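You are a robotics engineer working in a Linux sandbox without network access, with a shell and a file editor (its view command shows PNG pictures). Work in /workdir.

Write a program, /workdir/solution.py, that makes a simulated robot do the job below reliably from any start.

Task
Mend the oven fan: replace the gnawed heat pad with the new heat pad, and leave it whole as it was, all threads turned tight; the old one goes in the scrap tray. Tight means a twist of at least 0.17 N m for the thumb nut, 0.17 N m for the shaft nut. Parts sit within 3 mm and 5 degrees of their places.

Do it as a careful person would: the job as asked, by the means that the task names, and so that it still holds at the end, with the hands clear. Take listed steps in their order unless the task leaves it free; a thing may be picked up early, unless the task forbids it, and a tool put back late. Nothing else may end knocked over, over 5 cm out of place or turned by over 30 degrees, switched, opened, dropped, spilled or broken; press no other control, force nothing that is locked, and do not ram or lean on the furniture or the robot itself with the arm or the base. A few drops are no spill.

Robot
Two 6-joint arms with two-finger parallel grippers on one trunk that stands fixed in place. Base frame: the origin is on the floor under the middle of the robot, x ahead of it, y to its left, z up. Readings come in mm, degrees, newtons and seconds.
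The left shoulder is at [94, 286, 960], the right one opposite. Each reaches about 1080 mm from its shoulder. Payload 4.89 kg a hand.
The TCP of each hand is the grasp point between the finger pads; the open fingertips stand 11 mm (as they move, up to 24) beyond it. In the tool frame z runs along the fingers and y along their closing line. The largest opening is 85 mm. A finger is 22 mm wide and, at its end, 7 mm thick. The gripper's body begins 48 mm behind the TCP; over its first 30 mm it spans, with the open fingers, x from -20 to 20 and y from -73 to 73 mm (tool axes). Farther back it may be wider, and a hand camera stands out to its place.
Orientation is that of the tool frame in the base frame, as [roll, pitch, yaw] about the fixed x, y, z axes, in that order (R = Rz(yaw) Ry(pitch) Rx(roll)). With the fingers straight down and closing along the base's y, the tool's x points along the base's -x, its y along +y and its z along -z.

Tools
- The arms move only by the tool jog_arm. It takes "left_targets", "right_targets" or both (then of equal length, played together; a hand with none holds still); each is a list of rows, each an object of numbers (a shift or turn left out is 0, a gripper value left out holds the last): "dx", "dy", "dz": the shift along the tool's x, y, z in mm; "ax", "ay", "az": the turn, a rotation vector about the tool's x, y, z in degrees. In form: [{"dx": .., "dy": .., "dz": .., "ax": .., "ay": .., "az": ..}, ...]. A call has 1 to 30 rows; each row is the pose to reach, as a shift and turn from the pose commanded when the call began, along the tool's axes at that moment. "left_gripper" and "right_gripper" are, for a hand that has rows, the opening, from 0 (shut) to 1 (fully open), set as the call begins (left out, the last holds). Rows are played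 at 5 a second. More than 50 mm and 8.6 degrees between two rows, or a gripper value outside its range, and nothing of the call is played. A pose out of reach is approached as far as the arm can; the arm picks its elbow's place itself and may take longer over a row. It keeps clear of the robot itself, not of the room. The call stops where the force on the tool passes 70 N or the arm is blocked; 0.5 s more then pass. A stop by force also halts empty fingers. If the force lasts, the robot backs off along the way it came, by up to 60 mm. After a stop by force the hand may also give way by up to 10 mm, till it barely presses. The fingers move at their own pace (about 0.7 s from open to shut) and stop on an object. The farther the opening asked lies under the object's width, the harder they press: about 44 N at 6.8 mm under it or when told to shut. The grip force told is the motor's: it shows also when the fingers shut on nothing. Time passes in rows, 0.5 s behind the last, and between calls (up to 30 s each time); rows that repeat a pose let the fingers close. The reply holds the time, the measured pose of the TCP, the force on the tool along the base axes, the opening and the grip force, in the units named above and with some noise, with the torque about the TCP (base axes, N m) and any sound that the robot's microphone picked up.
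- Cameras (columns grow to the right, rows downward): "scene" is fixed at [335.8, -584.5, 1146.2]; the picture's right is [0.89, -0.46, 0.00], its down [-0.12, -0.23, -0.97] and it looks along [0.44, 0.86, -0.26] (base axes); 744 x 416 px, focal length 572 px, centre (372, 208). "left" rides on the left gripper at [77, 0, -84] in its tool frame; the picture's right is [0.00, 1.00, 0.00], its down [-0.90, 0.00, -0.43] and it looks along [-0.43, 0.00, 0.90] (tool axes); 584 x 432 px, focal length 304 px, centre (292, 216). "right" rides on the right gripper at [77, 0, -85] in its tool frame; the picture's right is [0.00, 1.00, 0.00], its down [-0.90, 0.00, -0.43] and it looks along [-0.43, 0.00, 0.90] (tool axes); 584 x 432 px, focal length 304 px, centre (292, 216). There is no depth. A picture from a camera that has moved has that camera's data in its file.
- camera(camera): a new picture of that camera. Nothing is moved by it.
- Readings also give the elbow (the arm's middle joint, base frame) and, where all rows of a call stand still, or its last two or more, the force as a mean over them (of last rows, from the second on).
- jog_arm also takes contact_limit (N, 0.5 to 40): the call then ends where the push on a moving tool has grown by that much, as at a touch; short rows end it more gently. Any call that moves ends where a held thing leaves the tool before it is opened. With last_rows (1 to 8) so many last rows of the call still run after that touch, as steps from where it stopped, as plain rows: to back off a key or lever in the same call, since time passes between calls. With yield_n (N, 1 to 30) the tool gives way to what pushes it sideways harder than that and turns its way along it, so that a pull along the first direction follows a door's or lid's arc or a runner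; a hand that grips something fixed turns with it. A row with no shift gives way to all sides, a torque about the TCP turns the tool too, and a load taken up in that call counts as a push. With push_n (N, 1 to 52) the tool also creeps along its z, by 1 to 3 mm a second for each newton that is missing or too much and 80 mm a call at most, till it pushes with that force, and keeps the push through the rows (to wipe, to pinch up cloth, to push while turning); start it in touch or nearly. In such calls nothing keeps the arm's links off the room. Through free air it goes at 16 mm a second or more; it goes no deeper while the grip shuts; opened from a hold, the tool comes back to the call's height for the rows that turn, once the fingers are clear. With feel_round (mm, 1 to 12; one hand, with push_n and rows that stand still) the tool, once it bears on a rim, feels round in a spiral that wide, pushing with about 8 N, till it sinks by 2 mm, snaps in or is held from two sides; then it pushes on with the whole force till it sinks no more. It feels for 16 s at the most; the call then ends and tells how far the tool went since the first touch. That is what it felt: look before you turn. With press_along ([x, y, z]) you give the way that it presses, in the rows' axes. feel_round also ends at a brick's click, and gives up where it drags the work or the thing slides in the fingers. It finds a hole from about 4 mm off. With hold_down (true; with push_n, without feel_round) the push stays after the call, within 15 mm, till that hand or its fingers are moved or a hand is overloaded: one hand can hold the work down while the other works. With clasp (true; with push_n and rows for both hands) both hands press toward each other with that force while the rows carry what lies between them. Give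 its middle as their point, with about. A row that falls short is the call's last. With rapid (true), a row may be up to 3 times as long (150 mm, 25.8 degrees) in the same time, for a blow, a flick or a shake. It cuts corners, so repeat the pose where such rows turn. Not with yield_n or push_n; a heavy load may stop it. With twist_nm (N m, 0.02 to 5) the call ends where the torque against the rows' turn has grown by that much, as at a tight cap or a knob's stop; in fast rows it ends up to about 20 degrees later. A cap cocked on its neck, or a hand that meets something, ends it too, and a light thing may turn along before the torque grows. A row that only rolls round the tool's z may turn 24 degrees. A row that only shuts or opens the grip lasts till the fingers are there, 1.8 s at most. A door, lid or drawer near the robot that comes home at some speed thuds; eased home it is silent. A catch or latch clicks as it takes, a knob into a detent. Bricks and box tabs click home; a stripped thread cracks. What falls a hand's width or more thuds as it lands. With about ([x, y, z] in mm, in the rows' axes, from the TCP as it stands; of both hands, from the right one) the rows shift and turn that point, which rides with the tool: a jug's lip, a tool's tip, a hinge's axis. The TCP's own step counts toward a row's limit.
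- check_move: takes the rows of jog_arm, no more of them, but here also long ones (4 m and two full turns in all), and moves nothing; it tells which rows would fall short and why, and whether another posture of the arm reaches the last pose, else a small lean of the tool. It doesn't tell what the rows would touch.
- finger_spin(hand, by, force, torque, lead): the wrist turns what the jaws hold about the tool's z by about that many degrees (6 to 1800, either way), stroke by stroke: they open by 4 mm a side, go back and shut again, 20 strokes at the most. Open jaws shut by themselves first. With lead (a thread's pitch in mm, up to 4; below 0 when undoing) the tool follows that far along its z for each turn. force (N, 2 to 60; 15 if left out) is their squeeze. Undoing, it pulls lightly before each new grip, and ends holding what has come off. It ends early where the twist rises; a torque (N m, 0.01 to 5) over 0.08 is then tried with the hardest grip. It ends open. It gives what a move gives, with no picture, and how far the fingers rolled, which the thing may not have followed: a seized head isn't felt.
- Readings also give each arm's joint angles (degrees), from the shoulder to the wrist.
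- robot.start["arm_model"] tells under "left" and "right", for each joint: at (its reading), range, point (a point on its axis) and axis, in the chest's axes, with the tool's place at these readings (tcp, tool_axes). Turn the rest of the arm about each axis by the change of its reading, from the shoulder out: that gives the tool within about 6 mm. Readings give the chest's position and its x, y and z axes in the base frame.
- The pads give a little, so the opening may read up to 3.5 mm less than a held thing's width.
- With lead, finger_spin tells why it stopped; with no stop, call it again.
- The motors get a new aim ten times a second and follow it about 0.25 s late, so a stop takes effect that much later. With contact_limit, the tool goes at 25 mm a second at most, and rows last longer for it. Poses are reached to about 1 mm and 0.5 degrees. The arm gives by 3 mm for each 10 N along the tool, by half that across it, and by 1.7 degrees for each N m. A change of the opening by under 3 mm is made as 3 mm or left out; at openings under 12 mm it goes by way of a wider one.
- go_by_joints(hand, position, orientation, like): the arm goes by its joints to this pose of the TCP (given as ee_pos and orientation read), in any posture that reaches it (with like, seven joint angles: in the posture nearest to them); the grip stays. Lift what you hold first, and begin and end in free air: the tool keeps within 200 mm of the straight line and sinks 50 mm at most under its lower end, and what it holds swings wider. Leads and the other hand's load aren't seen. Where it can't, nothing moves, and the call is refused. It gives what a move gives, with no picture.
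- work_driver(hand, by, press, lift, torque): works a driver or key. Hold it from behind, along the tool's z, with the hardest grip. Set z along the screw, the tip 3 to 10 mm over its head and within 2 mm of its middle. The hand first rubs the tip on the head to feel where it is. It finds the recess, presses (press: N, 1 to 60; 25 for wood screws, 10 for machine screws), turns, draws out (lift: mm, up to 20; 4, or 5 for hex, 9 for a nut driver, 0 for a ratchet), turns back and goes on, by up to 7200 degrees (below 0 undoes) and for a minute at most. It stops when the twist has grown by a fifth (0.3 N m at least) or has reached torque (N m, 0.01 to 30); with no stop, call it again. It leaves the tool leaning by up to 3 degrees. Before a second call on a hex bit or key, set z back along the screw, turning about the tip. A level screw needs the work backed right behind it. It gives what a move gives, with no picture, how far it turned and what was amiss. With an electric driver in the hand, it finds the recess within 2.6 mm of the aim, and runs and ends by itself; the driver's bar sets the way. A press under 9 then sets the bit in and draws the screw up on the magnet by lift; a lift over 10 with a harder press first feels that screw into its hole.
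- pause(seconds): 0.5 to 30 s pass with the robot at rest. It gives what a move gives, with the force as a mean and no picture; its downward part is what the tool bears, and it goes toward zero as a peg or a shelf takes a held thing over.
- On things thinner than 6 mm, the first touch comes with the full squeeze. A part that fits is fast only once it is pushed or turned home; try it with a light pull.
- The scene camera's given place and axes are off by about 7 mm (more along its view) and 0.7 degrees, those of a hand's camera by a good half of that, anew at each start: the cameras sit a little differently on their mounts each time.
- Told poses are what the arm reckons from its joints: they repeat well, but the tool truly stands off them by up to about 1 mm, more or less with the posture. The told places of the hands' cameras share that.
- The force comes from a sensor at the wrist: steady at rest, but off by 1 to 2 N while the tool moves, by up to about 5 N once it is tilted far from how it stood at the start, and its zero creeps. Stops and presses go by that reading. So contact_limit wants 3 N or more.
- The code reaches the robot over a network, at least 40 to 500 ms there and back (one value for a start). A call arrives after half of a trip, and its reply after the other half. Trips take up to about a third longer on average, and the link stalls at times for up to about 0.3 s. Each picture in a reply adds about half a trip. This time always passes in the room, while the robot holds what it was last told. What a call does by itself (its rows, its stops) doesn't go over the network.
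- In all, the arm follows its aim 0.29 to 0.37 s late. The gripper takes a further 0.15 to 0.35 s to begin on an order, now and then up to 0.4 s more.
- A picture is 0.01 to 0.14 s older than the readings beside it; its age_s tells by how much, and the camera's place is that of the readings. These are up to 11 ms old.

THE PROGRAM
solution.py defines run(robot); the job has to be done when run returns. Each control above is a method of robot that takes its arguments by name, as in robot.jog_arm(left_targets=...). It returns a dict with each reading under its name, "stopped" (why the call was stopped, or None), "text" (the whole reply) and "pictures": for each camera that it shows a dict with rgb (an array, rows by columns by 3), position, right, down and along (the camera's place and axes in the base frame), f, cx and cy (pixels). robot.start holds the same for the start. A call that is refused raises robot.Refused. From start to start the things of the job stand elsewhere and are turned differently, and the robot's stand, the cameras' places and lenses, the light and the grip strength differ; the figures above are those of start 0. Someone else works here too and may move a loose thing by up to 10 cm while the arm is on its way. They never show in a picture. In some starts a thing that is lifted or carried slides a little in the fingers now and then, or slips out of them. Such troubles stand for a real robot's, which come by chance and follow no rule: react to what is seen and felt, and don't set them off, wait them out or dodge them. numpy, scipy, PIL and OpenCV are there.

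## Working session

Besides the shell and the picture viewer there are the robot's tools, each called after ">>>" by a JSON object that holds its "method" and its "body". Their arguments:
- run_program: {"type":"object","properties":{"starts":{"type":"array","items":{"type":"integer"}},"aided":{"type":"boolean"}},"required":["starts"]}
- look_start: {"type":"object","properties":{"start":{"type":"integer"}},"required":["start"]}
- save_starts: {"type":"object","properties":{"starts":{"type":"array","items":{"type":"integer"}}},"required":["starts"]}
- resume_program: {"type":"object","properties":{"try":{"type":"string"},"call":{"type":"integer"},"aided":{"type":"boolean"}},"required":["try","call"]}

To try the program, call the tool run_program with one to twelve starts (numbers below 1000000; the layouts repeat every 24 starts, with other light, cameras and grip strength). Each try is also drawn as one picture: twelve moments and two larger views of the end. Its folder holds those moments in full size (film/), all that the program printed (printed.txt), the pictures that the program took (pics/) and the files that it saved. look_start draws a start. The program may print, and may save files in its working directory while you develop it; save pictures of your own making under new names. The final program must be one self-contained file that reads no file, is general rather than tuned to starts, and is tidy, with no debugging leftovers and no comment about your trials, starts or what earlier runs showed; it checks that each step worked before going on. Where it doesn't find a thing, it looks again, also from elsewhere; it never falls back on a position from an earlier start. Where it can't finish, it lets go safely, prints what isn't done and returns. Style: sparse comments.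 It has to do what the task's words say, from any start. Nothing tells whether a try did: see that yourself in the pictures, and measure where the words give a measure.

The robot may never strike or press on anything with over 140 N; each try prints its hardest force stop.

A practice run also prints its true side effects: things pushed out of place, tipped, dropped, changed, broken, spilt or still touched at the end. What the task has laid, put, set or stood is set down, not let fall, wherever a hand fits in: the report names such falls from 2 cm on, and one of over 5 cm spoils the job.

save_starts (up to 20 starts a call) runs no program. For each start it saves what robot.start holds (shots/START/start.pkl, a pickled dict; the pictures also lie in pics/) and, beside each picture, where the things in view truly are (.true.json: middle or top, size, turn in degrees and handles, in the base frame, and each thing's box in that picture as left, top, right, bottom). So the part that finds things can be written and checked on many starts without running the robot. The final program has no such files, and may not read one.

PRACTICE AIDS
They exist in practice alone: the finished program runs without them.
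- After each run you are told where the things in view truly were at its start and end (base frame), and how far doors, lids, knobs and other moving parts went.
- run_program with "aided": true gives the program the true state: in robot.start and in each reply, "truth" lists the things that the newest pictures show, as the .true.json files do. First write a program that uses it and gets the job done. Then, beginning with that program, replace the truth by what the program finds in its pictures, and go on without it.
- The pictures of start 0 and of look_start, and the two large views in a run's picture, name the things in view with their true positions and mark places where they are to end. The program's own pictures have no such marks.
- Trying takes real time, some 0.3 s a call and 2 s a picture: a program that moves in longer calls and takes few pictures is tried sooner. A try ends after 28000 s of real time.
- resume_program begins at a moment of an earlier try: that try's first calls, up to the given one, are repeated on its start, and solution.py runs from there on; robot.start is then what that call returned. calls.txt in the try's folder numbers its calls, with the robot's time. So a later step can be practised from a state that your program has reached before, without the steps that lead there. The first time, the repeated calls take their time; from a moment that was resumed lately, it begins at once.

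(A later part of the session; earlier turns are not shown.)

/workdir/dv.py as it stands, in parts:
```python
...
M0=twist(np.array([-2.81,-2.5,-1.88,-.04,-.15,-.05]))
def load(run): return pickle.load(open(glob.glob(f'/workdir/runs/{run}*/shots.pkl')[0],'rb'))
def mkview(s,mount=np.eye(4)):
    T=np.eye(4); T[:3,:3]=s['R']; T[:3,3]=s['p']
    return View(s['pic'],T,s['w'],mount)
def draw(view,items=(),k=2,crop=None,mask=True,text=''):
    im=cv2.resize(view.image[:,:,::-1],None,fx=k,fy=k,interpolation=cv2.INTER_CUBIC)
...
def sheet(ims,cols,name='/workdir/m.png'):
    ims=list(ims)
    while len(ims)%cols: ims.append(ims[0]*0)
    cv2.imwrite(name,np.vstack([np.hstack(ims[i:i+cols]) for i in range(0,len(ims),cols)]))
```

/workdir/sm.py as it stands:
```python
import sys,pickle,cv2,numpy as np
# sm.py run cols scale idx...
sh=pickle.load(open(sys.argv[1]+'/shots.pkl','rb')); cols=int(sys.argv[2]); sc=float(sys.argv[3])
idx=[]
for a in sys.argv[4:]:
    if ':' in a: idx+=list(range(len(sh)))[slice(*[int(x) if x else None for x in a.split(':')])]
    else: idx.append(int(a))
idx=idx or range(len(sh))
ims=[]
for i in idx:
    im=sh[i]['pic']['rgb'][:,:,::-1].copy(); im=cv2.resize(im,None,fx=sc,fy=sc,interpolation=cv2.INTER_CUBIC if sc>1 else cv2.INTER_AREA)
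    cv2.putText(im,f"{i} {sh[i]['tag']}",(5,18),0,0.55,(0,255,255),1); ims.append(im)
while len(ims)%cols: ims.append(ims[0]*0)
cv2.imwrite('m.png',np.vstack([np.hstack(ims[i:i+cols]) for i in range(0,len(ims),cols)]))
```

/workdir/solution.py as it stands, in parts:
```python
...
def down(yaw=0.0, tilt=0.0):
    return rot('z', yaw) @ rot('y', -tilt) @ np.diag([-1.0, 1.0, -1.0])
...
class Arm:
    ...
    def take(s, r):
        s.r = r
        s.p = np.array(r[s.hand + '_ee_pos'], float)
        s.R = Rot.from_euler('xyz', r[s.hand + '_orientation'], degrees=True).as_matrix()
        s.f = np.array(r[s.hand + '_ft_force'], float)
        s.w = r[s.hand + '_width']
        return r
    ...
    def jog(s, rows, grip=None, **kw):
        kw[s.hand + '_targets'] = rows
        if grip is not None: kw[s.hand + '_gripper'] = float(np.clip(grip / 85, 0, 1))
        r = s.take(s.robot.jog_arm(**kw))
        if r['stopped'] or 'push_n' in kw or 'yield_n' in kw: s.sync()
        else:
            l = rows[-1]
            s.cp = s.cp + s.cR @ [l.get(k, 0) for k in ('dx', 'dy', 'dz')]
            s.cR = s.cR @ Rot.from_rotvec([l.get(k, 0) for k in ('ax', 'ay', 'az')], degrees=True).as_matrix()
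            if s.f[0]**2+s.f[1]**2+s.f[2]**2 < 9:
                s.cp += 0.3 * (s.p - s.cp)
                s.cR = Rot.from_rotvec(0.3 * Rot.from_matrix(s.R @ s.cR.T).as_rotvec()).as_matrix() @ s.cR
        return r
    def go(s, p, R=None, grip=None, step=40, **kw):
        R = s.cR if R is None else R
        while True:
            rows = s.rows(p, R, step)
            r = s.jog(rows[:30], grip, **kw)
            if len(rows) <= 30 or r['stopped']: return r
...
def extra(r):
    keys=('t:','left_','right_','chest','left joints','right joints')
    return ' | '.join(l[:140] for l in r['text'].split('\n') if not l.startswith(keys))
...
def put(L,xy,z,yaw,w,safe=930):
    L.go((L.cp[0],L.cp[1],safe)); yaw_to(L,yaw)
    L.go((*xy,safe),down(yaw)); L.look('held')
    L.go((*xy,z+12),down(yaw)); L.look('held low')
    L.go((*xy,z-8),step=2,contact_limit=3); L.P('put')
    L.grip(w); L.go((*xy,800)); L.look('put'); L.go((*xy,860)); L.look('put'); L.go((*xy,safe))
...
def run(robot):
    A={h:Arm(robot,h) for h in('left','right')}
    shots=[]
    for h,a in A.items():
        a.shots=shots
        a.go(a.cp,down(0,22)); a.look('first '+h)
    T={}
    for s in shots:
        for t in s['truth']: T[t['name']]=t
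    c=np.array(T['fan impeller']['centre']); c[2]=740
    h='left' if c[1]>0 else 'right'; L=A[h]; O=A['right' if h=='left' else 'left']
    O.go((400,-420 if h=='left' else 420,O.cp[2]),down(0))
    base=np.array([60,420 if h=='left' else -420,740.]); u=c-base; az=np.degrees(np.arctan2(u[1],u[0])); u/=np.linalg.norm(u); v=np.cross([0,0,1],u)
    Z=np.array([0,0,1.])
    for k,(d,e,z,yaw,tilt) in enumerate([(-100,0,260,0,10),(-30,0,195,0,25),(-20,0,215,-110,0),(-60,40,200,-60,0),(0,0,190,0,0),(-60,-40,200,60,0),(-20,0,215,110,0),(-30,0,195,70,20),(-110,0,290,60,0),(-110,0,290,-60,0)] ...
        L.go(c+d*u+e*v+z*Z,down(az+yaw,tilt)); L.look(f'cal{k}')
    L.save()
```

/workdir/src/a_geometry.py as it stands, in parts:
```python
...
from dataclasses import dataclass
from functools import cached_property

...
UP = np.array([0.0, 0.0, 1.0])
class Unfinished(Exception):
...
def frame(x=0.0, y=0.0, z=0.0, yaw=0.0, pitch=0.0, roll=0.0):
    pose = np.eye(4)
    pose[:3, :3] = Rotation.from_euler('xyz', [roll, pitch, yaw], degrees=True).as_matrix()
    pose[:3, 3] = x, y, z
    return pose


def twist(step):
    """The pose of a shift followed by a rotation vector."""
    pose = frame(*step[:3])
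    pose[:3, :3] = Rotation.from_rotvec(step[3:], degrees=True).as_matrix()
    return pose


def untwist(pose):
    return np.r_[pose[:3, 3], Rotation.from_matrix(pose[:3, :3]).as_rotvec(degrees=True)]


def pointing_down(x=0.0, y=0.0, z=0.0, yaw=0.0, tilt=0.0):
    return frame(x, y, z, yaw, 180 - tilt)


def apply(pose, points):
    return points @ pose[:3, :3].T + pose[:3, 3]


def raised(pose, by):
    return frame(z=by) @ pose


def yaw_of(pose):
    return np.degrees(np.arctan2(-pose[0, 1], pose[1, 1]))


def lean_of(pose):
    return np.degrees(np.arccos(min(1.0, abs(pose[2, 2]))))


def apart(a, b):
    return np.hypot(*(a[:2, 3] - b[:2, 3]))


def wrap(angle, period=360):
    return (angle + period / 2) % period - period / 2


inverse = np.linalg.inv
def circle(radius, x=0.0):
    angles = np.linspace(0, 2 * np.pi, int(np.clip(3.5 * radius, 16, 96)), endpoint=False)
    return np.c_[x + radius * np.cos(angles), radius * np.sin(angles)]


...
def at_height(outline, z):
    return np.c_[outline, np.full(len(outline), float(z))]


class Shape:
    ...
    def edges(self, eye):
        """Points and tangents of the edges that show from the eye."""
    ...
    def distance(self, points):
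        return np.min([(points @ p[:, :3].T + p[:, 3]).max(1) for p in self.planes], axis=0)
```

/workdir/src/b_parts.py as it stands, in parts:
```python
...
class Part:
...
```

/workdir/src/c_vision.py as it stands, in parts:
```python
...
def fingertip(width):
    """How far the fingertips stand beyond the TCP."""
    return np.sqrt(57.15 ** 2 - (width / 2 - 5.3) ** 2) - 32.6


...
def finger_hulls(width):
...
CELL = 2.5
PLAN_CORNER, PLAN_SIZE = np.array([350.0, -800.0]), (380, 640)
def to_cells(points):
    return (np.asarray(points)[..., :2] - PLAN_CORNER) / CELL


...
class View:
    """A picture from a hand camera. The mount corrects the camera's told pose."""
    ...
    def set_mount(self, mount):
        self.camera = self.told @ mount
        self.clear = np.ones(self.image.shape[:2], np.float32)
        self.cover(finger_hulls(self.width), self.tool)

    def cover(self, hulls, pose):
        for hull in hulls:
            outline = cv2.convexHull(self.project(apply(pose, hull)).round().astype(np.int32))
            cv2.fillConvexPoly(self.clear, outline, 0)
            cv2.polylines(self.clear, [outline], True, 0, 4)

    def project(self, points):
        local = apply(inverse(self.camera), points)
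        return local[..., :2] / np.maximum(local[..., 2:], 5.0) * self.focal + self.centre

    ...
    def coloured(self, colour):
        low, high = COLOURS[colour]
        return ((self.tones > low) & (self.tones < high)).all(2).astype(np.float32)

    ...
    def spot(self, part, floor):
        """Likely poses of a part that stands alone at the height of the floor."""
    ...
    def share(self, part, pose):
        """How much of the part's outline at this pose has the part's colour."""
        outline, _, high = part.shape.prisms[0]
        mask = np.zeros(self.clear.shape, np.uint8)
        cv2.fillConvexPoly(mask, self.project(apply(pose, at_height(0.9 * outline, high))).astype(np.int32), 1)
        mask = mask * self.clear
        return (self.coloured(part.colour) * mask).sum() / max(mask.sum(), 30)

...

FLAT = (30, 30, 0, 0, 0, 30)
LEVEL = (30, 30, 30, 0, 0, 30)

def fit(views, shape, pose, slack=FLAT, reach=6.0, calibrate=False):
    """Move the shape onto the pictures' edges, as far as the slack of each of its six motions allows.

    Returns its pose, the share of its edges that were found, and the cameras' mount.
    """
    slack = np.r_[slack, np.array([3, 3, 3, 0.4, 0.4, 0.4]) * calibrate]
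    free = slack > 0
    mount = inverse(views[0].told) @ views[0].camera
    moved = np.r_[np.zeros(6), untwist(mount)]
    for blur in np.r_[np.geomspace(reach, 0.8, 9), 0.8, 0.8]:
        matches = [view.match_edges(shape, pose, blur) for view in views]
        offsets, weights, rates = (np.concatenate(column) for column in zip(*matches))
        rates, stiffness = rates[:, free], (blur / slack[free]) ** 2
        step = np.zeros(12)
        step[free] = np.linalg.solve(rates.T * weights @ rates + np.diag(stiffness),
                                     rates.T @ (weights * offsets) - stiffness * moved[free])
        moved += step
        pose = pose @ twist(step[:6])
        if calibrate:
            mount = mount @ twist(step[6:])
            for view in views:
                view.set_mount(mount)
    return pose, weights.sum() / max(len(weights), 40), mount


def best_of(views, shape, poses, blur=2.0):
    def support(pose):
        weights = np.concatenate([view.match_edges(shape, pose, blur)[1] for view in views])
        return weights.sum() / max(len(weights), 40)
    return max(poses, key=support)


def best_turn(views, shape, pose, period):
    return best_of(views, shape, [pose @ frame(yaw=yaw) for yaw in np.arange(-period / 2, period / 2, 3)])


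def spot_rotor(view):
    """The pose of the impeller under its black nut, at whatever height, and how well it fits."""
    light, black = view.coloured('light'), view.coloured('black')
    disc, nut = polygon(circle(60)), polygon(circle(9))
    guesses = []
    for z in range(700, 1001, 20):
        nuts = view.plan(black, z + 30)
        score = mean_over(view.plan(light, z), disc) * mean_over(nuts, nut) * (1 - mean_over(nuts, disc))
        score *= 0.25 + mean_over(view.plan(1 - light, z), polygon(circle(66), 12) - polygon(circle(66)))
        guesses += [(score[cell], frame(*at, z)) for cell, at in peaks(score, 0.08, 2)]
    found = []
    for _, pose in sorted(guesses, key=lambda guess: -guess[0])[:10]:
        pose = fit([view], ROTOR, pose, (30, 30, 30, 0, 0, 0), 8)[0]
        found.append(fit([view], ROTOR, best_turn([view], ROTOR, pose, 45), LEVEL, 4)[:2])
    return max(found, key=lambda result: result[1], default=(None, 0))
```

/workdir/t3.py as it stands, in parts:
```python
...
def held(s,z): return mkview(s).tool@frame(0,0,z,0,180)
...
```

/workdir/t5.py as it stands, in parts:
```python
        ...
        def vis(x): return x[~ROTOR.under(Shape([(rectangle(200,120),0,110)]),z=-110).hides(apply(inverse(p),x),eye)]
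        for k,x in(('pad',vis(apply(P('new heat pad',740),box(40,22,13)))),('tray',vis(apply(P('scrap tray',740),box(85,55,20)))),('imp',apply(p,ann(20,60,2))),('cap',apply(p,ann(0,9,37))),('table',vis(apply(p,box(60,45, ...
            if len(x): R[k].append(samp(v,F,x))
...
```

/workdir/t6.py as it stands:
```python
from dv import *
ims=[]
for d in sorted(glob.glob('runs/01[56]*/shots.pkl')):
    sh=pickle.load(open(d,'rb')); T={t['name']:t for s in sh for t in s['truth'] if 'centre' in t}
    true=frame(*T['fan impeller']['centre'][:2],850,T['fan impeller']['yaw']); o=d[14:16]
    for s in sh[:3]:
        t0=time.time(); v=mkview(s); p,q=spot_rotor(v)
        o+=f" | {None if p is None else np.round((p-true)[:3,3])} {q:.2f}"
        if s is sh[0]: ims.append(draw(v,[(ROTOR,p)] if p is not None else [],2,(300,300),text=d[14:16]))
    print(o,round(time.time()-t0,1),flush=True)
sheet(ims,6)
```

```bash
cd /workdir; cat > src/d_arm.py <<'E'

# The arm

ROW_KEYS = ('dx', 'dy', 'dz', 'ax', 'ay', 'az')
FULL_OPENING = 85.0
MAX_SWING = 158.0
MAX_STRETCH = 811.0
HAND_BODY = np.vstack([[(x, y, -48) for x in (-20, 20) for y in np.linspace(-73, 73, 9)],
                       [(x, y, -66) for x in (50, 77, 102) for y in (-28, 0, 28)],
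                       at_height(circle(48)[::6], -78), at_height(circle(55)[::6], -150)])


class Arm:
    def __init__(self, robot, hand):
        self.robot, self.hand = robot, hand
        self.side = 1 if hand == 'left' else -1
        start = robot.start
        self.base = start['chest position'] + np.array(start['arm_model'][hand]['point'][0]) @ start['chest axes']
        self.mount = np.eye(4)
        self.read(start)
        self.home = self.aim = self.tool

    def read(self, reply):
        roll, pitch, yaw = reply[f'{self.hand}_orientation']
        self.tool = frame(*reply[f'{self.hand}_ee_pos'], yaw, pitch, roll)
        self.force = np.array(reply[f'{self.hand}_ft_force'])
        self.moment = reply[f'{self.hand}_moment'][2]
        self.width = reply[f'{self.hand}_width']
        self.stopped = reply['stopped']

    def look(self):
        picture = self.robot.camera(camera=self.hand)['pictures'][self.hand]
        return View(picture, self.tool, self.width, self.mount)

    def bearing(self, pose):
        x, y, _ = pose[:3, 3] - self.base
        return np.degrees(np.arctan2(y, x))

    def swing(self, pose):
        """How far the wrist is turned from the middle of its range."""
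        return wrap(yaw_of(pose) - self.bearing(pose))

    def stretch(self, pose):
        """The span of upper arm and forearm that the pose needs."""
        x, y, z = pose[:3, 3] - 242 * pose[:3, 2] - self.base
        return np.hypot(np.sqrt(max(x * x + y * y - 134 ** 2, 0)) - 100, z)

    def within_reach(self, pose, headroom=0.0):
        """The pose, leaned outward if the arm is too short for it."""
        pivot = frame(*pose[:3, 3], self.bearing(pose))
        for lean in range(0, 41, 2):
            leaned = pivot @ frame(pitch=-lean) @ inverse(pivot) @ pose
            if self.stretch(raised(leaned, headroom)) < MAX_STRETCH:
                break
        return leaned

    def jog(self, steps, width=None, **options):
        options[f'{self.hand}_targets'] = [dict(zip(ROW_KEYS, map(float, step))) for step in steps]
        if width is not None:
            options[f'{self.hand}_gripper'] = float(np.clip(width / FULL_OPENING, 0, 1))
        self.read(self.robot.jog_arm(**options))
        # Rows count from the commanded pose, which is followed here and nudged toward the readings.
        self.aim = self.aim @ twist(steps[-1])
        error = untwist(inverse(self.aim) @ self.tool)
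        if self.stopped or 'push_n' in options or np.linalg.norm(error[:3]) > 12:
            self.aim = self.tool
        elif np.linalg.norm(self.force) < 3.5:
            self.aim = self.aim @ twist(0.3 * error)

    def grip(self, width):
        self.jog([np.zeros(6)], width)

    def path(self, start, goal, step):
        """Poses along a straight line, with the wrist turning the way that its range allows."""
        yaws = [self.bearing(pose) + self.swing(pose) for pose in (start, goal)]
        first, last = (frame(yaw=-yaw) @ frame(*-pose[:3, 3]) @ pose for yaw, pose in zip(yaws, (start, goal)))
        lean, shift, turn = untwist(inverse(first) @ last), goal[:3, 3] - start[:3, 3], yaws[1] - yaws[0]
        count = int(max(np.linalg.norm(shift) / step, (abs(turn) + np.linalg.norm(lean)) / 8)) + 1
        return [frame(*(start[:3, 3] + part * shift), yaws[0] + part * turn) @ first @ twist(part * lean)
                for part in np.arange(1, count + 1) / count]

    def follow(self, poses, width=None, **options):
        """Returns whether the last pose was reached without a stop."""
        while poses:
            steps = [untwist(inverse(self.aim) @ pose) for pose in poses[:30]]
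            count = next((i for i, step in enumerate(steps) if np.linalg.norm(step[3:]) > 165), len(steps))
            self.jog(steps[:count], width, **options)
            if self.stopped:
                return False
            poses = poses[count:]
        return True

    def move(self, goal, width=None, step=30.0, **options):
        return self.follow(self.path(self.aim, goal, step), width, **options)

    def rise(self, by, step=20.0):
        return self.move(self.within_reach(raised(self.aim, by)), step=step)

    def lower(self, goal, force=5.0, slow=10.0):
        """Go down to the goal, slowly at the end. Returns whether something was touched."""
        above = raised(goal, np.clip(self.aim[2, 3] - goal[2, 3], 0, slow))
        return not self.follow(self.path(self.aim, above, 5) + self.path(above, goal, 1.8), contact_limit=force)

    def roll(self, angle, shift, **options):
        """Turn about the tool's axis, anticlockwise from above, while shifting along the base's axes."""
        count = int(abs(angle) / 23) + 1
        step = np.r_[np.asarray(shift) @ self.aim[:3, :3], 0, 0, -angle]
        self.jog([step * k / count for k in range(1, count + 1)], **options)

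    def spin_to(self, goal):
        self.roll(self.swing(goal) - self.swing(self.aim), goal[:3, 3] - self.aim[:3, 3])
        if np.abs(untwist(inverse(self.aim) @ goal)).max() > 0.4:
            self.move(goal)

E
cat > src/e_job.py <<'E'

# The job

STROKE = 280.0
TIGHT, TIGHT_ENOUGH = 0.27, 0.21


class Slipped(Exception):
    pass


class Job:
    def __init__(self, robot):
        self.arms = [Arm(robot, 'left'), Arm(robot, 'right')]
        self.arm = self.arms[0]
        self.fan = None
        self.blades = 0.0
        self.free = np.zeros(PLAN_SIZE[::-1], bool)
        self.held = self.hold = None
        self.shaft_nut = Part('shaft nut', SHAFT_NUT, 'black', 0, 24, 5, 0, 128)
        self.impeller = Part('impeller', IMPELLER, 'light', 45, 27, 6, 0, 110)
        self.thumb_nuts = [Part('thumb nut', THUMB_NUT, 'brass', 0, 24, 3, x, 86) for x in (-STUD, STUD)]
        self.plate = Part('clamp plate', PLATE, 'grey', 180, 56, 4.5, 0, 83)
        self.old_pad = Part('gnawed pad', PAD, 'brown', 180, 54, 3, 0, 70)
        self.new_pad = Part('new pad', PAD, 'white', 180, 54, 3, 0, 70, fitted=False)
        self.tray = Part('scrap tray', TRAY, 'red', 180, fitted=False)
        self.parts = [self.shaft_nut, self.impeller, *self.thumb_nuts, self.plate, self.old_pad,
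                      self.new_pad, self.tray]

    @property
    def bench(self):
        return self.fan[2, 3]

    def seat(self, part):
        return self.fan @ frame(part.offset, 0, part.level, self.blades if part is self.impeller else 0)

    def on_fan(self, part):
        return part.pose is not None and part.pose[2, 3] > self.bench + 50

    def near_fan(self, ahead, aside, height, swing=0.0, tilt=0.0):
        """A tool pose, given along and across the line from the arm's base to the fan."""
        facing = frame(*self.fan[:3, 3], self.arm.bearing(self.fan))
        return self.arm.within_reach(facing @ pointing_down(ahead, aside, height, swing, tilt))

    # Moving about

    def obstacles(self, but=None):
        return [(BRACKET, self.fan)] + [(part.shape, part.pose) for part in self.parts
                                        if part.pose is not None and part not in (but, self.held)]

    def clearance(self, tools, width, but=None):
        points = np.vstack([HAND_BODY, *finger_hulls(width)])
        if self.held:
            points = np.vstack([points, apply(self.hold, self.held.shape.samples[::3, :3])])
        points = np.vstack([apply(tool, points) for tool in tools])
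        gaps = [100.0]
        for shape, pose in self.obstacles(but):
            local = apply(inverse(pose), points)
            local = local[(abs(local) < abs(np.vstack(shape.corners)).max(0) + 25).all(1)]
            gaps += list(shape.distance(local))
        return min(gaps)

    def travel(self, goal, width=None):
        """Go up, across at the lowest clear height, and down to the goal."""
        arm = self.arm
        for height in self.bench + np.arange(65, 230, 12):
            up, over = (arm.within_reach(raised(pose, max(0, height - pose[2, 3]))) for pose in (arm.aim, goal))
            if self.clearance([up] + arm.path(up, over, 10), max(arm.width, width or 0)) > 9:
                break
        poses, last = [], arm.aim
        for pose, step in ((up, 20), (over, 25 if self.held else 40), (goal, 20)):
            if np.abs(untwist(inverse(last) @ pose)).max() > 0.2:
                poses, last = poses + arm.path(last, pose, step), pose
        arrived = arm.follow(poses or [goal], width)
        self.check_grip()
        if not arrived:
            arm.rise(30)
            raise Unfinished(f'the arm was stopped on its way ({arm.stopped})')

    def ease(self, tool, width, but=None):
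        """How well the hand fits in at this pose."""
        swing = abs(self.arm.swing(tool))
        if swing > MAX_SWING:
            return -1000.0
        columns, rows = np.clip(to_cells(apply(tool, HAND_BODY)), 0, np.array(PLAN_SIZE) - 1).astype(int).T
        unknown = 1 - (self.free | self.taken(10))[rows, columns].mean()
        gap = self.clearance([raised(tool, by) for by in (0, 25, 50)], width, but)
        return min(gap, 20) - 25 * unknown - swing / 40

    # Seeing

    def look(self):
        view = self.arm.look()
        if self.held:
            view.cover(self.held.shape.corners, view.tool @ self.hold)
        self.chart(view)
        return view

    def chart(self, view):
        """Note where the picture shows the bench to be bare."""
        clear = view.clear.copy()
        for shape, pose in self.obstacles():
            if pose is self.fan or pose[2, 3] > self.bench + 50:
                view.cover(shape.corners, pose)
        seen = view.plan(np.ones_like(clear), self.bench) > 0.99
        bare = view.plan(cv2.medianBlur(view.coloured('bench'), 3), self.bench) > 0.5
        rows, columns = np.indices(seen.shape)
        column, row = to_cells(view.camera[:3, 3])
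        near = np.hypot(rows - row, columns - column) * CELL < 1.5 * (view.camera[2, 3] - self.bench)
        self.free = np.where(seen & near, bare, self.free | bare)
        view.clear = clear

    def taken(self, margin):
        """The cells under the things whose places are known."""
        plan = np.zeros(self.free.shape, np.uint8)
        for shape, pose in self.obstacles():
            outline = cv2.convexHull(to_cells(apply(pose, np.vstack(shape.corners))).round().astype(np.int32))
            cv2.fillConvexPoly(plan, outline, 1)
            cv2.polylines(plan, [outline], True, 1, max(1, round(2 * margin / CELL)))
        return plan > 0

    def floor_at(self, pose):
        tray = self.tray.pose
        inside = tray is not None and (abs(apply(inverse(tray), pose[:3, 3])[:2]) < (87, 57)).all()
        return self.bench + 4 * inside

    def locate(self, view, part):
        """Update the part's pose from the view. Returns whether it is seen there."""
        guesses = view.spot(part, self.bench)
        if part is not self.tray:
            guesses = [raised(guess, self.floor_at(guess) - self.bench) for guess in guesses]
            guesses.append(raised(self.seat(part), THREAD * part.is_nut))
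        if part.pose is not None:
            guesses.append(part.pose)
        others = [other.pose for other in self.thumb_nuts if part in self.thumb_nuts and other is not part]
        found = []
        for guess in guesses:
            if view.share(part, guess) > 0.3:
                pose, support, _ = fit([view], part.shape, guess, FLAT if part.period else ROUND)
                colour = view.share(part, pose)
                if support > 0.35 and colour > 0.55 and all(apart(pose, other) > 15 for other in others):
                    found.append((support + 0.3 * colour, pose))
        if found:
            pose = max(found, key=lambda result: result[0])[1]
            if part.pose is not None and part.period:
                turned = yaw_of(pose) - yaw_of(part.pose)
                pose = pose @ frame(yaw=wrap(turned, part.period) - turned)
            part.pose = pose
        return bool(found)

    def search(self, part):
        for place in ((-110, 0, 250, 0), (-130, -200, 250, 0), (-110, 140, 250, 0), (-30, 130, 230, -100),
                      (-30, -150, 230, 100), (-60, -280, 260, -20), (-200, 0, 280, 150), (-30, 0, 210, 0, 20)):
            self.travel(self.near_fan(*place), None if self.held else FULL_OPENING)
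            if self.locate(self.look(), part):
                return
        raise Unfinished(f'the {part.name} is not to be seen')

    def find_fan(self):
        for tilt, yaw, rise in ((22, 0, 0), (22, 30, 0), (22, -30, 0), (8, 0, 40), (32, 15, 40), (32, -15, 40)):
            for arm in self.arms:
                arm.move(pointing_down(*raised(arm.home, rise)[:3, 3], yaw, tilt), FULL_OPENING, 40)
                rotor, support = spot_rotor(arm.look())
                if support > 0.6 and self.confirm_fan(rotor):
                    return
        raise Unfinished('the fan is not to be seen')

    def confirm_fan(self, rotor):
        self.arm, idle = sorted(self.arms, key=lambda arm: arm.stretch(pointing_down(*rotor[:3, 3])))
        idle.move(pointing_down(420, idle.side * 420, idle.home[2, 3]), step=40)
        self.fan = raised(rotor, -self.impeller.level)
        self.arm.move(self.near_fan(-100, 0, 270, 0, 10), FULL_OPENING, 40)
        view = self.arm.look()
        rotor, support = spot_rotor(view)
        if support < 0.55:
            self.fan = None
            return False
        self.fan = raised(rotor, -self.impeller.level)
        self.calibrate([view], rotor)
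        return True

    def calibrate(self, views, rotor):
        """Find the fan's place and the camera's true mount together, from views all round the impeller."""
        for place in ((-30, 0, 200, 0, 25), (-50, 30, 205, -60), (-20, 0, 210, -115), (-30, 0, 200, -70, 20),
                      (-5, 0, 200, 0), (-30, 0, 200, 70, 20), (-20, 0, 210, 115), (-110, 0, 280, 60)):
            if not self.arm.move(self.near_fan(*place), step=40):
                raise Unfinished(f'the arm was stopped over the fan ({self.arm.stopped})')
            views.append(self.arm.look())
        for reach in (14, 3):
            rotor, support, self.arm.mount = fit(views, ROTOR, rotor, LEVEL, reach, calibrate=True)
        if support < 0.5:
            raise Unfinished('the fan could not be measured')
        for view in views:
            view.cover(ROTOR.corners, rotor)
        clamp = raised(rotor, self.plate.level - self.impeller.level)
        clamp = fit(views, CLAMP, best_turn(views, CLAMP, clamp, 180), (0, 0, 0, 0, 0, 10))[0]
        self.fan = raised(clamp, -self.plate.level)
        self.blades = wrap(yaw_of(rotor) - yaw_of(self.fan), 45)
        for part in self.parts:
            part.pose = self.seat(part) if part.fitted else None
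        for view in views:
            view.set_mount(self.arm.mount)
            self.chart(view)

    def measure_studs(self):
        views = []
        for swing in (-80, 0, 80):
            self.travel(self.near_fan(0, 0, 185, swing), FULL_OPENING)
            views.append(self.look())
        clamp, support, _ = fit(views, CLAMP, self.seat(self.plate), FLAT)
        if support < 0.4 or apart(clamp, self.fan) > 4:
            raise Unfinished('the thumb nuts could not be measured')
        self.blades += yaw_of(self.fan) - yaw_of(clamp)
        self.blades = wrap(self.blades)
        self.fan = frame(*(self.fan[:3, 3] + raised(clamp, -self.plate.level)[:3, 3]) / 2, yaw_of(clamp))
        for part in self.parts:
            if part.fitted:
                part.pose = self.seat(part)

    def seat_error(self, part):
        """How far off its seat the part is seen to be, as (aside, up, turned), or None."""
        view, seat = self.look(), self.seat(part)
        if part.is_nut:
            start = best_of([view], part.shape, [raised(seat, by) for by in range(-2, 15)])
            pose, support, _ = fit([view], part.shape, start, (0, 0.5, 5, 0, 0, 0), 3)
        else:
            pose, support, _ = fit([view], part.shape, seat, (5, 5, 5, 5, 5, 5))
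        if support < 0.35 or view.share(part, pose) < 0.5:
            return None
        error = untwist(inverse(seat) @ pose)
        return np.hypot(*error[:2]), error[2], np.linalg.norm(error[3:])

    def is_seated(self, part):
        error = self.seat_error(part)
        return error is not None and (np.abs(error) < (2.8, 2.4, 3.5)).all()

    # Holding

    def check_grip(self):
        if self.held and self.arm.width < self.held.width - 6:
            part, self.held = self.held, None
            self.arm.grip(part.opening)
            raise Slipped(part.name)

    def take(self, part, pose):
        self.held, self.hold = part, inverse(self.arm.tool) @ pose
        part.fitted = False

    def check_hold(self):
        """See whether the part has slid in the fingers, and where it is now."""
        self.check_grip()
        view, shape = self.arm.look(), self.held.shape
        pivot = view.tool @ frame(z=fingertip(view.width) - 8)
        believed = view.tool @ self.hold
        slid = [pivot @ frame(x, 0, z, pitch=pitch) @ inverse(pivot) @ believed
                for x in (0, -3, 3, -6, 6) for z in (0, -3, 3, 6) for pitch in (0, -5, 5, -10, 10)]
        slack = (6, 0.3, 6, 0, 15, 0) if self.held.is_nut else (8, 8, 8, 8, 8, 8)
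        fits = [fit([view], shape, start, slack, 4)[:2] for start in (believed, best_of([view], shape, slid, 2.5))]
        pose, support = max(fits, key=lambda result: result[1])
        points = shape.edges(apply(inverse(pose), view.camera[:3, 3]))[0]
        moved = np.hypot(*(view.project(apply(pose, points)) - view.project(apply(believed, points))).T).mean()
        if support > 0.3 and moved > 1.5:
            self.hold = inverse(view.tool) @ pose
        return moved > 1.5

    def choose_grasp(self, part, bound_for):
        """The tool's pose in the part's frame."""
        z = part.grip + fingertip(part.width)
        grasps = [pointing_down(z=z, yaw=yaw) for yaw in range(0, 360, 180 if part.period == 180 else 15)]
        if bound_for is not None and not part.is_nut:
            grasps = [grasp for grasp in grasps if abs(self.arm.swing(bound_for @ grasp)) < MAX_SWING - 10]
        tools = [self.arm.within_reach(part.pose @ grasp, 20) for grasp in grasps]
        tool = max(tools, key=lambda tool: self.ease(tool, part.opening, part))
        if part.is_nut:
            part.pose = frame(*part.pose[:3, 3], yaw_of(tool))
        return inverse(part.pose) @ tool

    def approach(self, part, grasp):
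        """Bring the open fingers round the part, looking on the way. Returns whether it stayed put."""
        arm = self.arm
        for height, tolerance in ((75, 25), (24, 5), (0, 3)):
            expected = part.pose
            goal = arm.within_reach(raised(expected @ grasp, height))
            if height == 75:
                self.travel(goal, part.opening)
            elif arm.lower(goal, 4, 12 * (height == 0)) and arm.tool[2, 3] > goal[2, 3] + 2.5:
                return False
            if not self.locate(self.look(), part):
                arm.rise(75 - height)
                self.search(part)
                return False
            if part.is_nut:
                part.pose = frame(*part.pose[:3, 3], yaw_of(expected))
            if np.abs(untwist(inverse(expected) @ part.pose)).max() > tolerance:
                return False
        return True

    def pick(self, part, bound_for=None):
        if part.pose is None:
            self.search(part)
        for _ in range(6):
            if self.approach(part, self.choose_grasp(part, bound_for)):
                self.arm.grip(part.width - 12)
                if abs(self.arm.width - part.width) < 4:
                    slack = FLAT if part.period else ROUND
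                    self.take(part, fit([self.arm.look()], part.shape, part.pose, slack, 8)[0])
                    return
                self.arm.grip(part.opening)
        raise Unfinished(f'the {part.name} could not be picked up')

    def release(self, rise=45):
        part, self.held = self.held, None
        part.pose = frame(*(self.arm.tool @ self.hold)[:3, 3], yaw_of(self.arm.tool @ self.hold))
        self.arm.grip(part.opening - 4)
        if rise:
            self.arm.rise(rise)

    def tool_for(self, pose, headroom=30):
        return self.arm.within_reach(pose @ inverse(self.hold), headroom)

    def lowest(self, tool):
        return apply(tool @ self.hold, np.vstack(self.held.shape.corners))[:, 2].min()

    # Setting down

    def choose_spot(self, part):
        """A bare place for the held part, near the fan and away from the bench's edges."""
        bare = cv2.morphologyEx(self.free.astype(np.uint8), cv2.MORPH_OPEN, np.ones((5, 5)))
        bare = cv2.morphologyEx(bare, cv2.MORPH_CLOSE, np.ones((3, 3)))
        labels = cv2.connectedComponents(bare)[1]
        top = np.zeros_like(bare)
        largest = labels == np.bincount(labels[labels > 0]).argmax()
        cv2.fillConvexPoly(top, cv2.convexHull(cv2.findNonZero(largest.astype(np.uint8))), 1)
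        room, inland = (cv2.distanceTransform(plan, cv2.DIST_L2, 5) * CELL for plan in (bare * ~self.taken(8), top))

        def at(plan, points):
            return View.read(plan, to_cells(points)[None])[0]

        grid = np.mgrid[-360:361:12, -360:361:12].reshape(2, -1).T
        places = at_height(grid + self.fan[:2, 3], self.bench)
        forearms = places + [0, 200 * self.arm.side, 0]
        allowed = (at(inland, forearms) > 0) | (self.arm.side * (places[:, 1] - self.arm.home[1, 3]) < 0)
        allowed &= [self.arm.stretch(pointing_down(*place + 100 * UP)) < MAX_STRETCH - 12 for place in places]
        cost = np.hypot(*grid.T) + (3 if part.is_nut else 1) * np.maximum(0, 130 - at(inland, places))
        if part.offset:
            cost = cost - np.hypot(*grid.T) + np.hypot(*(places - self.seat(part)[:3, 3])[:, :2].T)
        yaws = yaw_of(self.arm.tool @ self.hold) + np.arange(0, 360, 30 if part.period != 45 else 45)
        for squeeze in (0, 8):
            fits = [allowed & np.all([at(room, places + frame(yaw=yaw)[:3, 0] * x) > radius - squeeze
                                      for x, radius in part.room], 0) for yaw in yaws]
            for i in [i for i in np.argsort(cost) if any(ok[i] for ok in fits)][:60]:
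                poses = [frame(*places[i], yaw) for yaw, ok in zip(yaws, fits) if ok[i]]
                rated = [(self.ease(pose @ inverse(self.hold), part.opening), pose) for pose in poses]
                ease, pose = max(rated, key=lambda result: result[0])
                if ease > 9 - squeeze:
                    return pose
        raise Unfinished(f'there is no room to put the {part.name} down')

    def set_down(self, pose):
        """Returns whether the held part came to rest at the pose's height; if so it is let go."""
        self.travel(raised(self.tool_for(pose), 38))
        self.check_hold()
        tool = self.tool_for(pose)
        tool = raised(tool, pose[2, 3] - self.lowest(tool))
        self.arm.move(raised(tool, 22), step=15)
        self.arm.lower(raised(tool, -6), 4, 14)
        self.check_grip()
        if self.arm.tool[2, 3] > tool[2, 3] + 7:
            self.arm.rise(30)
            return False
        self.release()
        return True

    def park(self, part):
        for _ in range(4):
            pose = self.choose_spot(part)
            if self.set_down(pose):
                if not self.locate(self.look(), part):
                    self.search(part)
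                return
            for place in ((-110, 0, 250, 0), (-60, 0, 230, 90), (-60, 0, 230, -90)):
                self.travel(self.near_fan(*place))
                self.look()
        raise Unfinished(f'the {part.name} could not be put down')

    def in_tray(self, part):
        corners = apply(inverse(self.tray.pose) @ part.pose, part.shape.corners[0])
        return (abs(corners[:, :2]) < (90, 60)).all() and not self.on_fan(part)

    def scrap(self, part):
        for _ in range(4):
            tray = self.tray.pose
            poses = [tray @ frame(x, y, 4, yaw) for x in (0, -8, 8) for y in (0, -10, 10) for yaw in (0, 180)]
            pose = max(poses, key=lambda pose: self.ease(self.tool_for(pose), part.opening, self.tray)
                       - lean_of(self.tool_for(pose)) - apart(pose, tray) / 10)
            self.travel(self.tool_for(raised(pose, 90), 0))
            if not self.locate(self.look(), self.tray):
                self.search(self.tray)
            elif np.abs(untwist(inverse(tray) @ self.tray.pose)).max() < 8:
                if self.set_down(self.tray.pose @ inverse(tray) @ pose):
                    self.arm.rise(30)
                    if not self.locate(self.look(), part):
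                        self.search(part)
                    return
        raise Unfinished(f'the {part.name} could not be laid in the tray')

    def slip_over(self, part):
        """Lower the held part over its pins and let it go there. Returns whether it went down."""
        arm, seat = self.arm, self.seat(part)
        rest = raised(seat, THREAD * part.is_nut)
        if part.is_nut:
            tools = [rest @ frame(yaw=yaw) @ inverse(self.hold) for yaw in range(0, 360, 15)]
            rest = max(tools, key=lambda tool: self.ease(raised(tool, 10), part.opening)) @ self.hold
        elif part is self.new_pad:
            rest = min((rest, rest @ frame(yaw=180)), key=lambda pose: abs(arm.swing(pose @ inverse(self.hold))))
        over = raised(rest, self.bench + part.guide + 11 - rest[2, 3])
        for attempt in range(3):
            self.travel(over @ inverse(self.hold))
            if self.check_hold():
                arm.move(over @ inverse(self.hold))
            tool = rest @ inverse(self.hold)
            arm.lower(raised(tool, -4), 5, 18 if part.is_nut else 12)
            self.check_grip()
            if arm.tool[2, 3] > tool[2, 3] + 3 and (part.is_nut or attempt):
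                arm.jog([np.zeros(6)] * 2, push_n=8, feel_round=4 + attempt, press_along=list(-UP @ arm.aim[:3, :3]))
                self.check_grip()
            if arm.tool[2, 3] < tool[2, 3] + 3:
                self.release(0 if part.is_nut else 45)
                return True
            arm.rise(over[2, 3] - rest[2, 3] - arm.tool[2, 3] + tool[2, 3], 8)
        return False

    # Threads

    def turning_pose(self, nut, rise, swing):
        x, y, z = self.seat(nut)[:3, 3]
        z += rise + nut.grip + fingertip(nut.width)
        return pointing_down(x, y, z, self.arm.bearing(self.seat(nut)) + swing)

    def reach_for(self, nut, rise, swing):
        pose = self.turning_pose(nut, rise, swing)
        self.travel(raised(pose, 26), nut.width + 12)
        if self.arm.lower(pose, 5, 8) and self.arm.tool[2, 3] > pose[2, 3] + 2.5:
            raise Unfinished(f'the fingers do not get round the {nut.name}')

    def grip_nut(self, nut):
        self.arm.grip(nut.width - 12)
        if abs(self.arm.width - nut.width) > 4:
            self.arm.grip(nut.opening)
            raise Slipped(nut.name)

    def lifts_freely(self):
        start, force = self.arm.tool[2, 3], self.arm.force[2]
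        self.arm.jog([(0, 0, -3, 0, 0, 0)] * 3)
        if self.arm.tool[2, 3] - start > 1.5 and force - self.arm.force[2] < 2.5:
            return True
        self.arm.jog([(0, 0, 3, 0, 0, 0)])
        return False

    def unscrew(self, nut, rise=0.0):
        arm, advance = self.arm, PITCH * STROKE / 360
        self.reach_for(nut, rise, -STROKE / 2)
        for _ in range(16):
            self.grip_nut(nut)
            arm.roll(STROKE, advance * UP * (rise < THREAD))
            rise = min(rise + advance, THREAD)
            if rise > THREAD - 1.5 and self.lifts_freely():
                z = arm.tool[2, 3] - nut.grip - fingertip(nut.width)
                pose = frame(*self.seat(nut)[:2, 3], z, yaw_of(arm.tool))
                self.take(nut, fit([arm.look()], nut.shape, pose, (0.05, 0.5, 5, 0, 0, 0))[0])
                return
            arm.grip(nut.width + 9)
            arm.spin_to(self.turning_pose(nut, rise, -STROKE / 2))
        raise Unfinished(f'the {nut.name} does not come off')

    def tighten(self, nut, rise):
        """Turn on in small steps while reading the twist. Returns whether it became tight."""
        arm = self.arm
        arm.spin_to(self.turning_pose(nut, rise, 60))
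        idle = arm.moment
        self.grip_nut(nut)
        turned = most = 0.0
        while turned < 150 and most < TIGHT and (most < TIGHT_ENOUGH or arm.moment - idle > most - 0.03):
            angle = np.clip((TIGHT - arm.moment + idle) / 0.015, 3, 14)
            arm.jog([(0, 0, 0, 0, 0, angle)] * 3)
            turned, most = turned + angle, max(most, arm.moment - idle)
        arm.grip(nut.width + 9)
        return most >= TIGHT_ENOUGH

    def screw_down(self, nut):
        """Returns whether the nut, lying on its thread at first, ends tight on its seat."""
        arm, advance, rise = self.arm, PITCH * STROKE / 360, THREAD
        arm.move(self.turning_pose(nut, rise, arm.swing(arm.aim)), step=5)
        for _ in range(18):
            arm.spin_to(self.turning_pose(nut, rise, STROKE / 2))
            self.grip_nut(nut)
            arm.jog([(0, 0, 1, 0, 0, 0)])
            arm.roll(-STROKE, -advance * UP, twist_nm=0.1)
            resisted = arm.stopped
            arm.grip(nut.width + 9)
            rise = max(rise - advance, 0)
            if resisted and self.tighten(nut, rise):
                arm.move(raised(arm.aim, 35), nut.opening, 15)
                nut.pose = self.seat(nut)
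                return self.is_seated(nut)
        raise Unfinished(f'the {nut.name} does not get tight')

    # Steps

    def remove(self, part):
        for _ in range(5):
            try:
                if part.fitted and part.is_nut:
                    self.unscrew(part)
                else:
                    self.pick(part)
                self.scrap(part) if part is self.old_pad else self.park(part)
            except Slipped:
                part.fitted = False
                self.search(part)
            if self.in_tray(part) if part is self.old_pad else not self.on_fan(part):
                return
        raise Unfinished(f'the {part.name} could not be taken off')

    def refit(self, part):
        for _ in range(6):
            try:
                if not self.held:
                    self.pick(part, None if part is self.new_pad else self.seat(part))
                if not self.slip_over(part):
                    self.park(part)
                elif self.screw_down(part) if part.is_nut else self.is_seated(part):
                    part.fitted, part.pose = True, self.seat(part)
                    return
                elif part.is_nut:
                    self.unscrew(part, THREAD / 2)
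            except Slipped:
                self.search(part)
        raise Unfinished(f'the {part.name} could not be fitted')

    def survey(self):
        self.find_fan()
        for place in ((-110, 140, 260, 0), (-130, -180, 260, 0)):
            self.travel(self.near_fan(*place))
            view = self.look()
            seen = [part for part in (self.tray, self.new_pad) if self.locate(view, part)]
        for part in (self.tray, self.new_pad):
            if part.pose is None:
                self.search(part)

    def steps(self):
        stack = [self.plate, *self.thumb_nuts, self.impeller, self.shaft_nut]
        steps = [('find the fan, the new pad and the tray', self.survey)]
        for part in stack[::-1]:
            steps.append((f'take off the {part.name}', partial(self.remove, part)))
            if part is self.impeller:
                steps.append(('measure the studs', self.measure_studs))
        steps.append(('put the gnawed pad in the tray', partial(self.remove, self.old_pad)))
        return steps + [(f'fit the {part.name}', partial(self.refit, part)) for part in [self.new_pad] + stack]

    def withdraw(self):
        if self.held:
            self.park(self.held)
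        if self.fan is not None:
            self.arm.grip(self.arm.width + 8)
            self.arm.rise(40)
            self.travel(self.near_fan(-200, 0, 280), FULL_OPENING)


def run(robot):
    job = Job(robot)
    steps = job.steps()
    try:
        while steps:
            steps[0][1]()
            steps.pop(0)
    except (Unfinished, Slipped, robot.Refused) as reason:
        print(f'Stopped: {reason}. Not done: {"; ".join(name for name, _ in steps)}.')
    try:
        job.withdraw()
    except (Unfinished, Slipped, robot.Refused) as reason:
        print(f'The hand could not be cleared: {reason}.')
    if not steps:
        print('The heat pad is replaced and the fan is whole again.')
E
sed -i 's/^from functools import cached_property$/from functools import cached_property, partial/' src/a_geometry.py
sed -i 's/^FLAT = (30, 30, 0, 0, 0, 30)$/ROUND = (30, 30, 0, 0, 0, 0)\nFLAT = (30, 30, 0, 0, 0, 30)/' src/c_vision.py
cat > src/z_dev.py <<'E'


# ---- development wrapper ----
import pickle, traceback, time
_LOG = open('log.txt', 'w')
_SHOTS = []
_S = dict(t=0, truth=[], n=0, depth=0)
np.set_printoptions(suppress=True, precision=2, linewidth=220)
def _log(*a):
    print(f"{_S['t']:7.1f} #{_S['n']:<4d}" + '  ' * _S['depth'], *a, file=_LOG, flush=True)
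def _fmt(x):
    if isinstance(x, Part): return x.name + (f'{x.offset:+.0f}' if x.offset else '')
    if isinstance(x, np.ndarray) and x.shape == (4, 4): return f"<{x[0,3]:.1f} {x[1,3]:.1f} {x[2,3]:.1f} y{yaw_of(x):.1f} l{lean_of(x):.1f}>"
    if isinstance(x, (float, np.floating)): return f'{x:.2f}'
    if isinstance(x, (tuple, list)): return '(' + ' '.join(_fmt(y) for y in x[:8]) + ')'
    if isinstance(x, View): return f'view{getattr(x, "no", "")}'
    return str(x)
_NAMES = {'new pad': 'new heat pad', 'gnawed pad': 'gnawed heat pad', 'impeller': 'fan impeller'}
def _true(part):
    return ' '.join(f"T{t['centre']} y{t['yaw']} t{t.get('tilt')} z{t.get('foot_top_z')}" for t in _S['truth'] or [] if t['name'] == _NAMES.get(part.name, part.name) and 'centre' in t)
def _wrap(cls, name, pre=False, post=None):
    f = getattr(cls, name)
    def g(self, *a, **k):
        if pre: _log(name, *map(_fmt, a))
        _S['depth'] += 1
        try: r = f(self, *a, **k)
        except Exception as e:
            _S['depth'] -= 1; _log(name, 'RAISED', repr(e)); raise
        _S['depth'] -= 1
        if post: _log(name, *map(_fmt, a), '->', _fmt(r), post(self, *a))
        return r
    setattr(cls, name, g)
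for _n in 'remove refit pick park scrap set_down slip_over unscrew screw_down tighten search survey measure_studs withdraw release'.split():
    if hasattr(Job, _n): _wrap(Job, _n, True)
_wrap(Job, 'locate', post=lambda s, v, p, *a: _fmt(p.pose) + ' ' + _true(p))
_wrap(Job, 'seat_error', post=lambda s, p: _true(p))
_wrap(Job, 'check_hold', post=lambda s: f"{untwist(frame(pitch=180) @ s.hold)} {_fmt(s.arm.tool @ s.hold)} {_true(s.held)}")
_wrap(Job, 'take', post=lambda s, p, *a: f"{untwist(frame(pitch=180) @ s.hold)} w{s.arm.width} {_true(p)}")
_wrap(Job, 'choose_spot', post=lambda *a: '')
_wrap(Job, 'calibrate', post=lambda s, *a: f"fan {_fmt(s.fan)} blades {s.blades:.2f} mount {untwist(s.arm.mount)}")
_wrap(Job, 'measure_studs', post=lambda s: f"fan {_fmt(s.fan)} blades {s.blades:.2f}")
_wrap(Job, 'lifts_freely', post=lambda s: '')
_wrap(Job, 'tighten', post=lambda *a: '')
_CALLS = open('moves.txt', 'w')
class _Robot:
    def __init__(self, robot):
        self._r = robot; self.start = robot.start; self.Refused = robot.Refused
    def __getattr__(self, name):
        def call(**k):
            _S['n'] += 1
            r = getattr(self._r, name)(**k)
            _S['t'] = r.get('t', _S['t'])
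            if name == 'camera': _S['truth'] = r.get('truth'); _S['pic'] = r['pictures'][k['camera']]
            elif 't' in r:
                h = 'left' if 'left_targets' in k or k.get('hand') == 'left' else 'right'
                extra = ' | '.join(l[:200] for l in r['text'].split('\n') if l and not l.startswith(('t:', 'left_', 'right_', 'chest', 'left joints', 'right joints')))
                rows = k.get(h + '_targets', [])
                print(f"{_S['t']:7.1f} #{_S['n']} {name} n={len(rows)}", np.array(list(rows[-1].values())) if rows else '', {a: b for a, b in k.items() if 'targets' not in a},
                      *[r[h + '_' + x] for x in ('ee_pos', 'orientation', 'ft_force', 'moment', 'width')], extra, file=_CALLS, flush=True)
                if extra and not ('contact_limit' in k and 'touch' in extra and len(extra) < 0): _log('   >>', extra[:150], r[h + '_ee_pos'], r[h + '_ft_force'], r[h + '_moment'], r[h + '_width'])
            return r
        return call
_look = Arm.look
def _look2(self):
    v = _look(self); v.no = len(_SHOTS)
    pic = dict(_S['pic']); pic['rgb'] = cv2.imencode('.jpg', pic['rgb'], [cv2.IMWRITE_JPEG_QUALITY, 96, cv2.IMWRITE_JPEG_SAMPLING_FACTOR, cv2.IMWRITE_JPEG_SAMPLING_FACTOR_444])[1]
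    j = _S.get('job')
    _SHOTS.append(dict(tag=f"#{_S['n']}", pic=pic, p=self.tool[:3, 3], R=self.tool[:3, :3], w=self.width, truth=_S['truth'], mount=self.mount,
                       fan=j.fan, held=j.held and j.parts.index(j.held), hold=j.hold, poses=[p.pose for p in j.parts]))
    return v
Arm.look = _look2
_init = Job.__init__
def _init2(self, robot):
    _init(self, robot); _S['job'] = self
Job.__init__ = _init2
_run = run
def run(robot):
    t0 = time.process_time()
    try: _run(_Robot(robot))
    finally:
        _log('cpu', round(time.process_time() - t0))
        pickle.dump(_SHOTS, open('shots.pkl', 'wb'))
        if _S.get('job'): cv2.imwrite('free.png', _S['job'].free.astype('uint8') * 255)
E
cat > build.sh <<'E'
#!/bin/bash
cd /workdir; cat src/[a-e]_*.py > solution.py
if [ "$1" != final ]; then cat src/z_dev.py >> solution.py; fi
python -m py_compile solution.py && wc -l solution.py
E
chmod +x build.sh; ./build.sh
python - <<'E'
s=open('/workdir/dv.py').read()
s=s.replace("def load(run): return pickle.load(open(glob.glob(f'/workdir/runs/{run}*/shots.pkl')[0],'rb'))","""def load(run):
    sh=pickle.load(open(glob.glob(f'/workdir/runs/{run}*/shots.pkl')[0],'rb'))
    for s in sh:
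        if s['pic']['rgb'].ndim<3: s['pic']['rgb']=cv2.imdecode(s['pic']['rgb'],1)
    return sh""").replace("def mkview(s,mount=np.eye(4)):","def mkview(s,mount=None):\n    mount=s.get('mount',np.eye(4)) if mount is None else mount")
open('/workdir/dv.py','w').write(s)
open('/workdir/sm.py','w').write('''from dv import *
# sm.py run cols scale idx... : saved views with the believed poses drawn in
sh=load(sys.argv[1]); cols=int(sys.argv[2]); sc=float(sys.argv[3]); idx=[]
for a in sys.argv[4:]:
    idx+=list(range(len(sh)))[slice(*[int(x) if x else None for x in a.split(':')])] if ':' in a else [int(a)]
SH=[SHAFT_NUT,IMPELLER,THUMB_NUT,THUMB_NUT,PLATE,PAD,PAD,TRAY]; ims=[]
for i in idx or range(len(sh)):
    s=sh[i]; v=mkview(s); it=[]
    if os.environ.get('O') and s.get('held') is not None: it=[(SH[s['held']],v.tool@s['hold'])]
    ims.append(draw(v,it,sc,mask=False,text=f"{i} {s['tag']}"))
sheet(ims,cols)
''')
E
```

```text
1201 solution.py
```

>>> {"method": "run_program", "body": {"starts": [0], "aided": true}}

```text
start 0: the program ran to its end; ended at 891 s after 459 calls; force stops 1, the hardest at 70 N; side effects: none; picture: runs/017_start0/film.png
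truly, at the start (base frame, mm): new heat pad middle [715.0, 146.0, 746.0], turned 67.0 degrees; clamp plate middle [818.0, 247.0, 831.0], turned -90.0 degrees; fan impeller middle [818.0, 247.0, 859.0], turned -90.0 degrees; thumb nut middle [818.0, 299.0, 833.0], turned -90.0 degrees; thumb nut middle [818.0, 195.0, 833.0], turned -90.0 degrees; shaft nut middle [818.0, 247.0, 877.0], turned -90.0 degrees; gnawed heat pad middle [818.0, 247.0, 816.0], turned -90.0 degrees; scrap tray top [827.0, -40.0, 744.0], turned -90.0 degrees
truly, at the end (base frame, mm): new heat pad middle [819.0, 247.0, 816.0], turned -90.0 degrees; clamp plate middle [818.0, 247.0, 831.0], turned -90.0 degrees; fan impeller middle [818.0, 247.0, 859.0], turned -90.0 degrees; shaft nut middle [818.0, 247.0, 877.0], turned -145.0 degrees; gnawed heat pad middle [825.0, -39.0, 750.0], turned -90.0 degrees
The heat pad is replaced and the fan is whole again.
```

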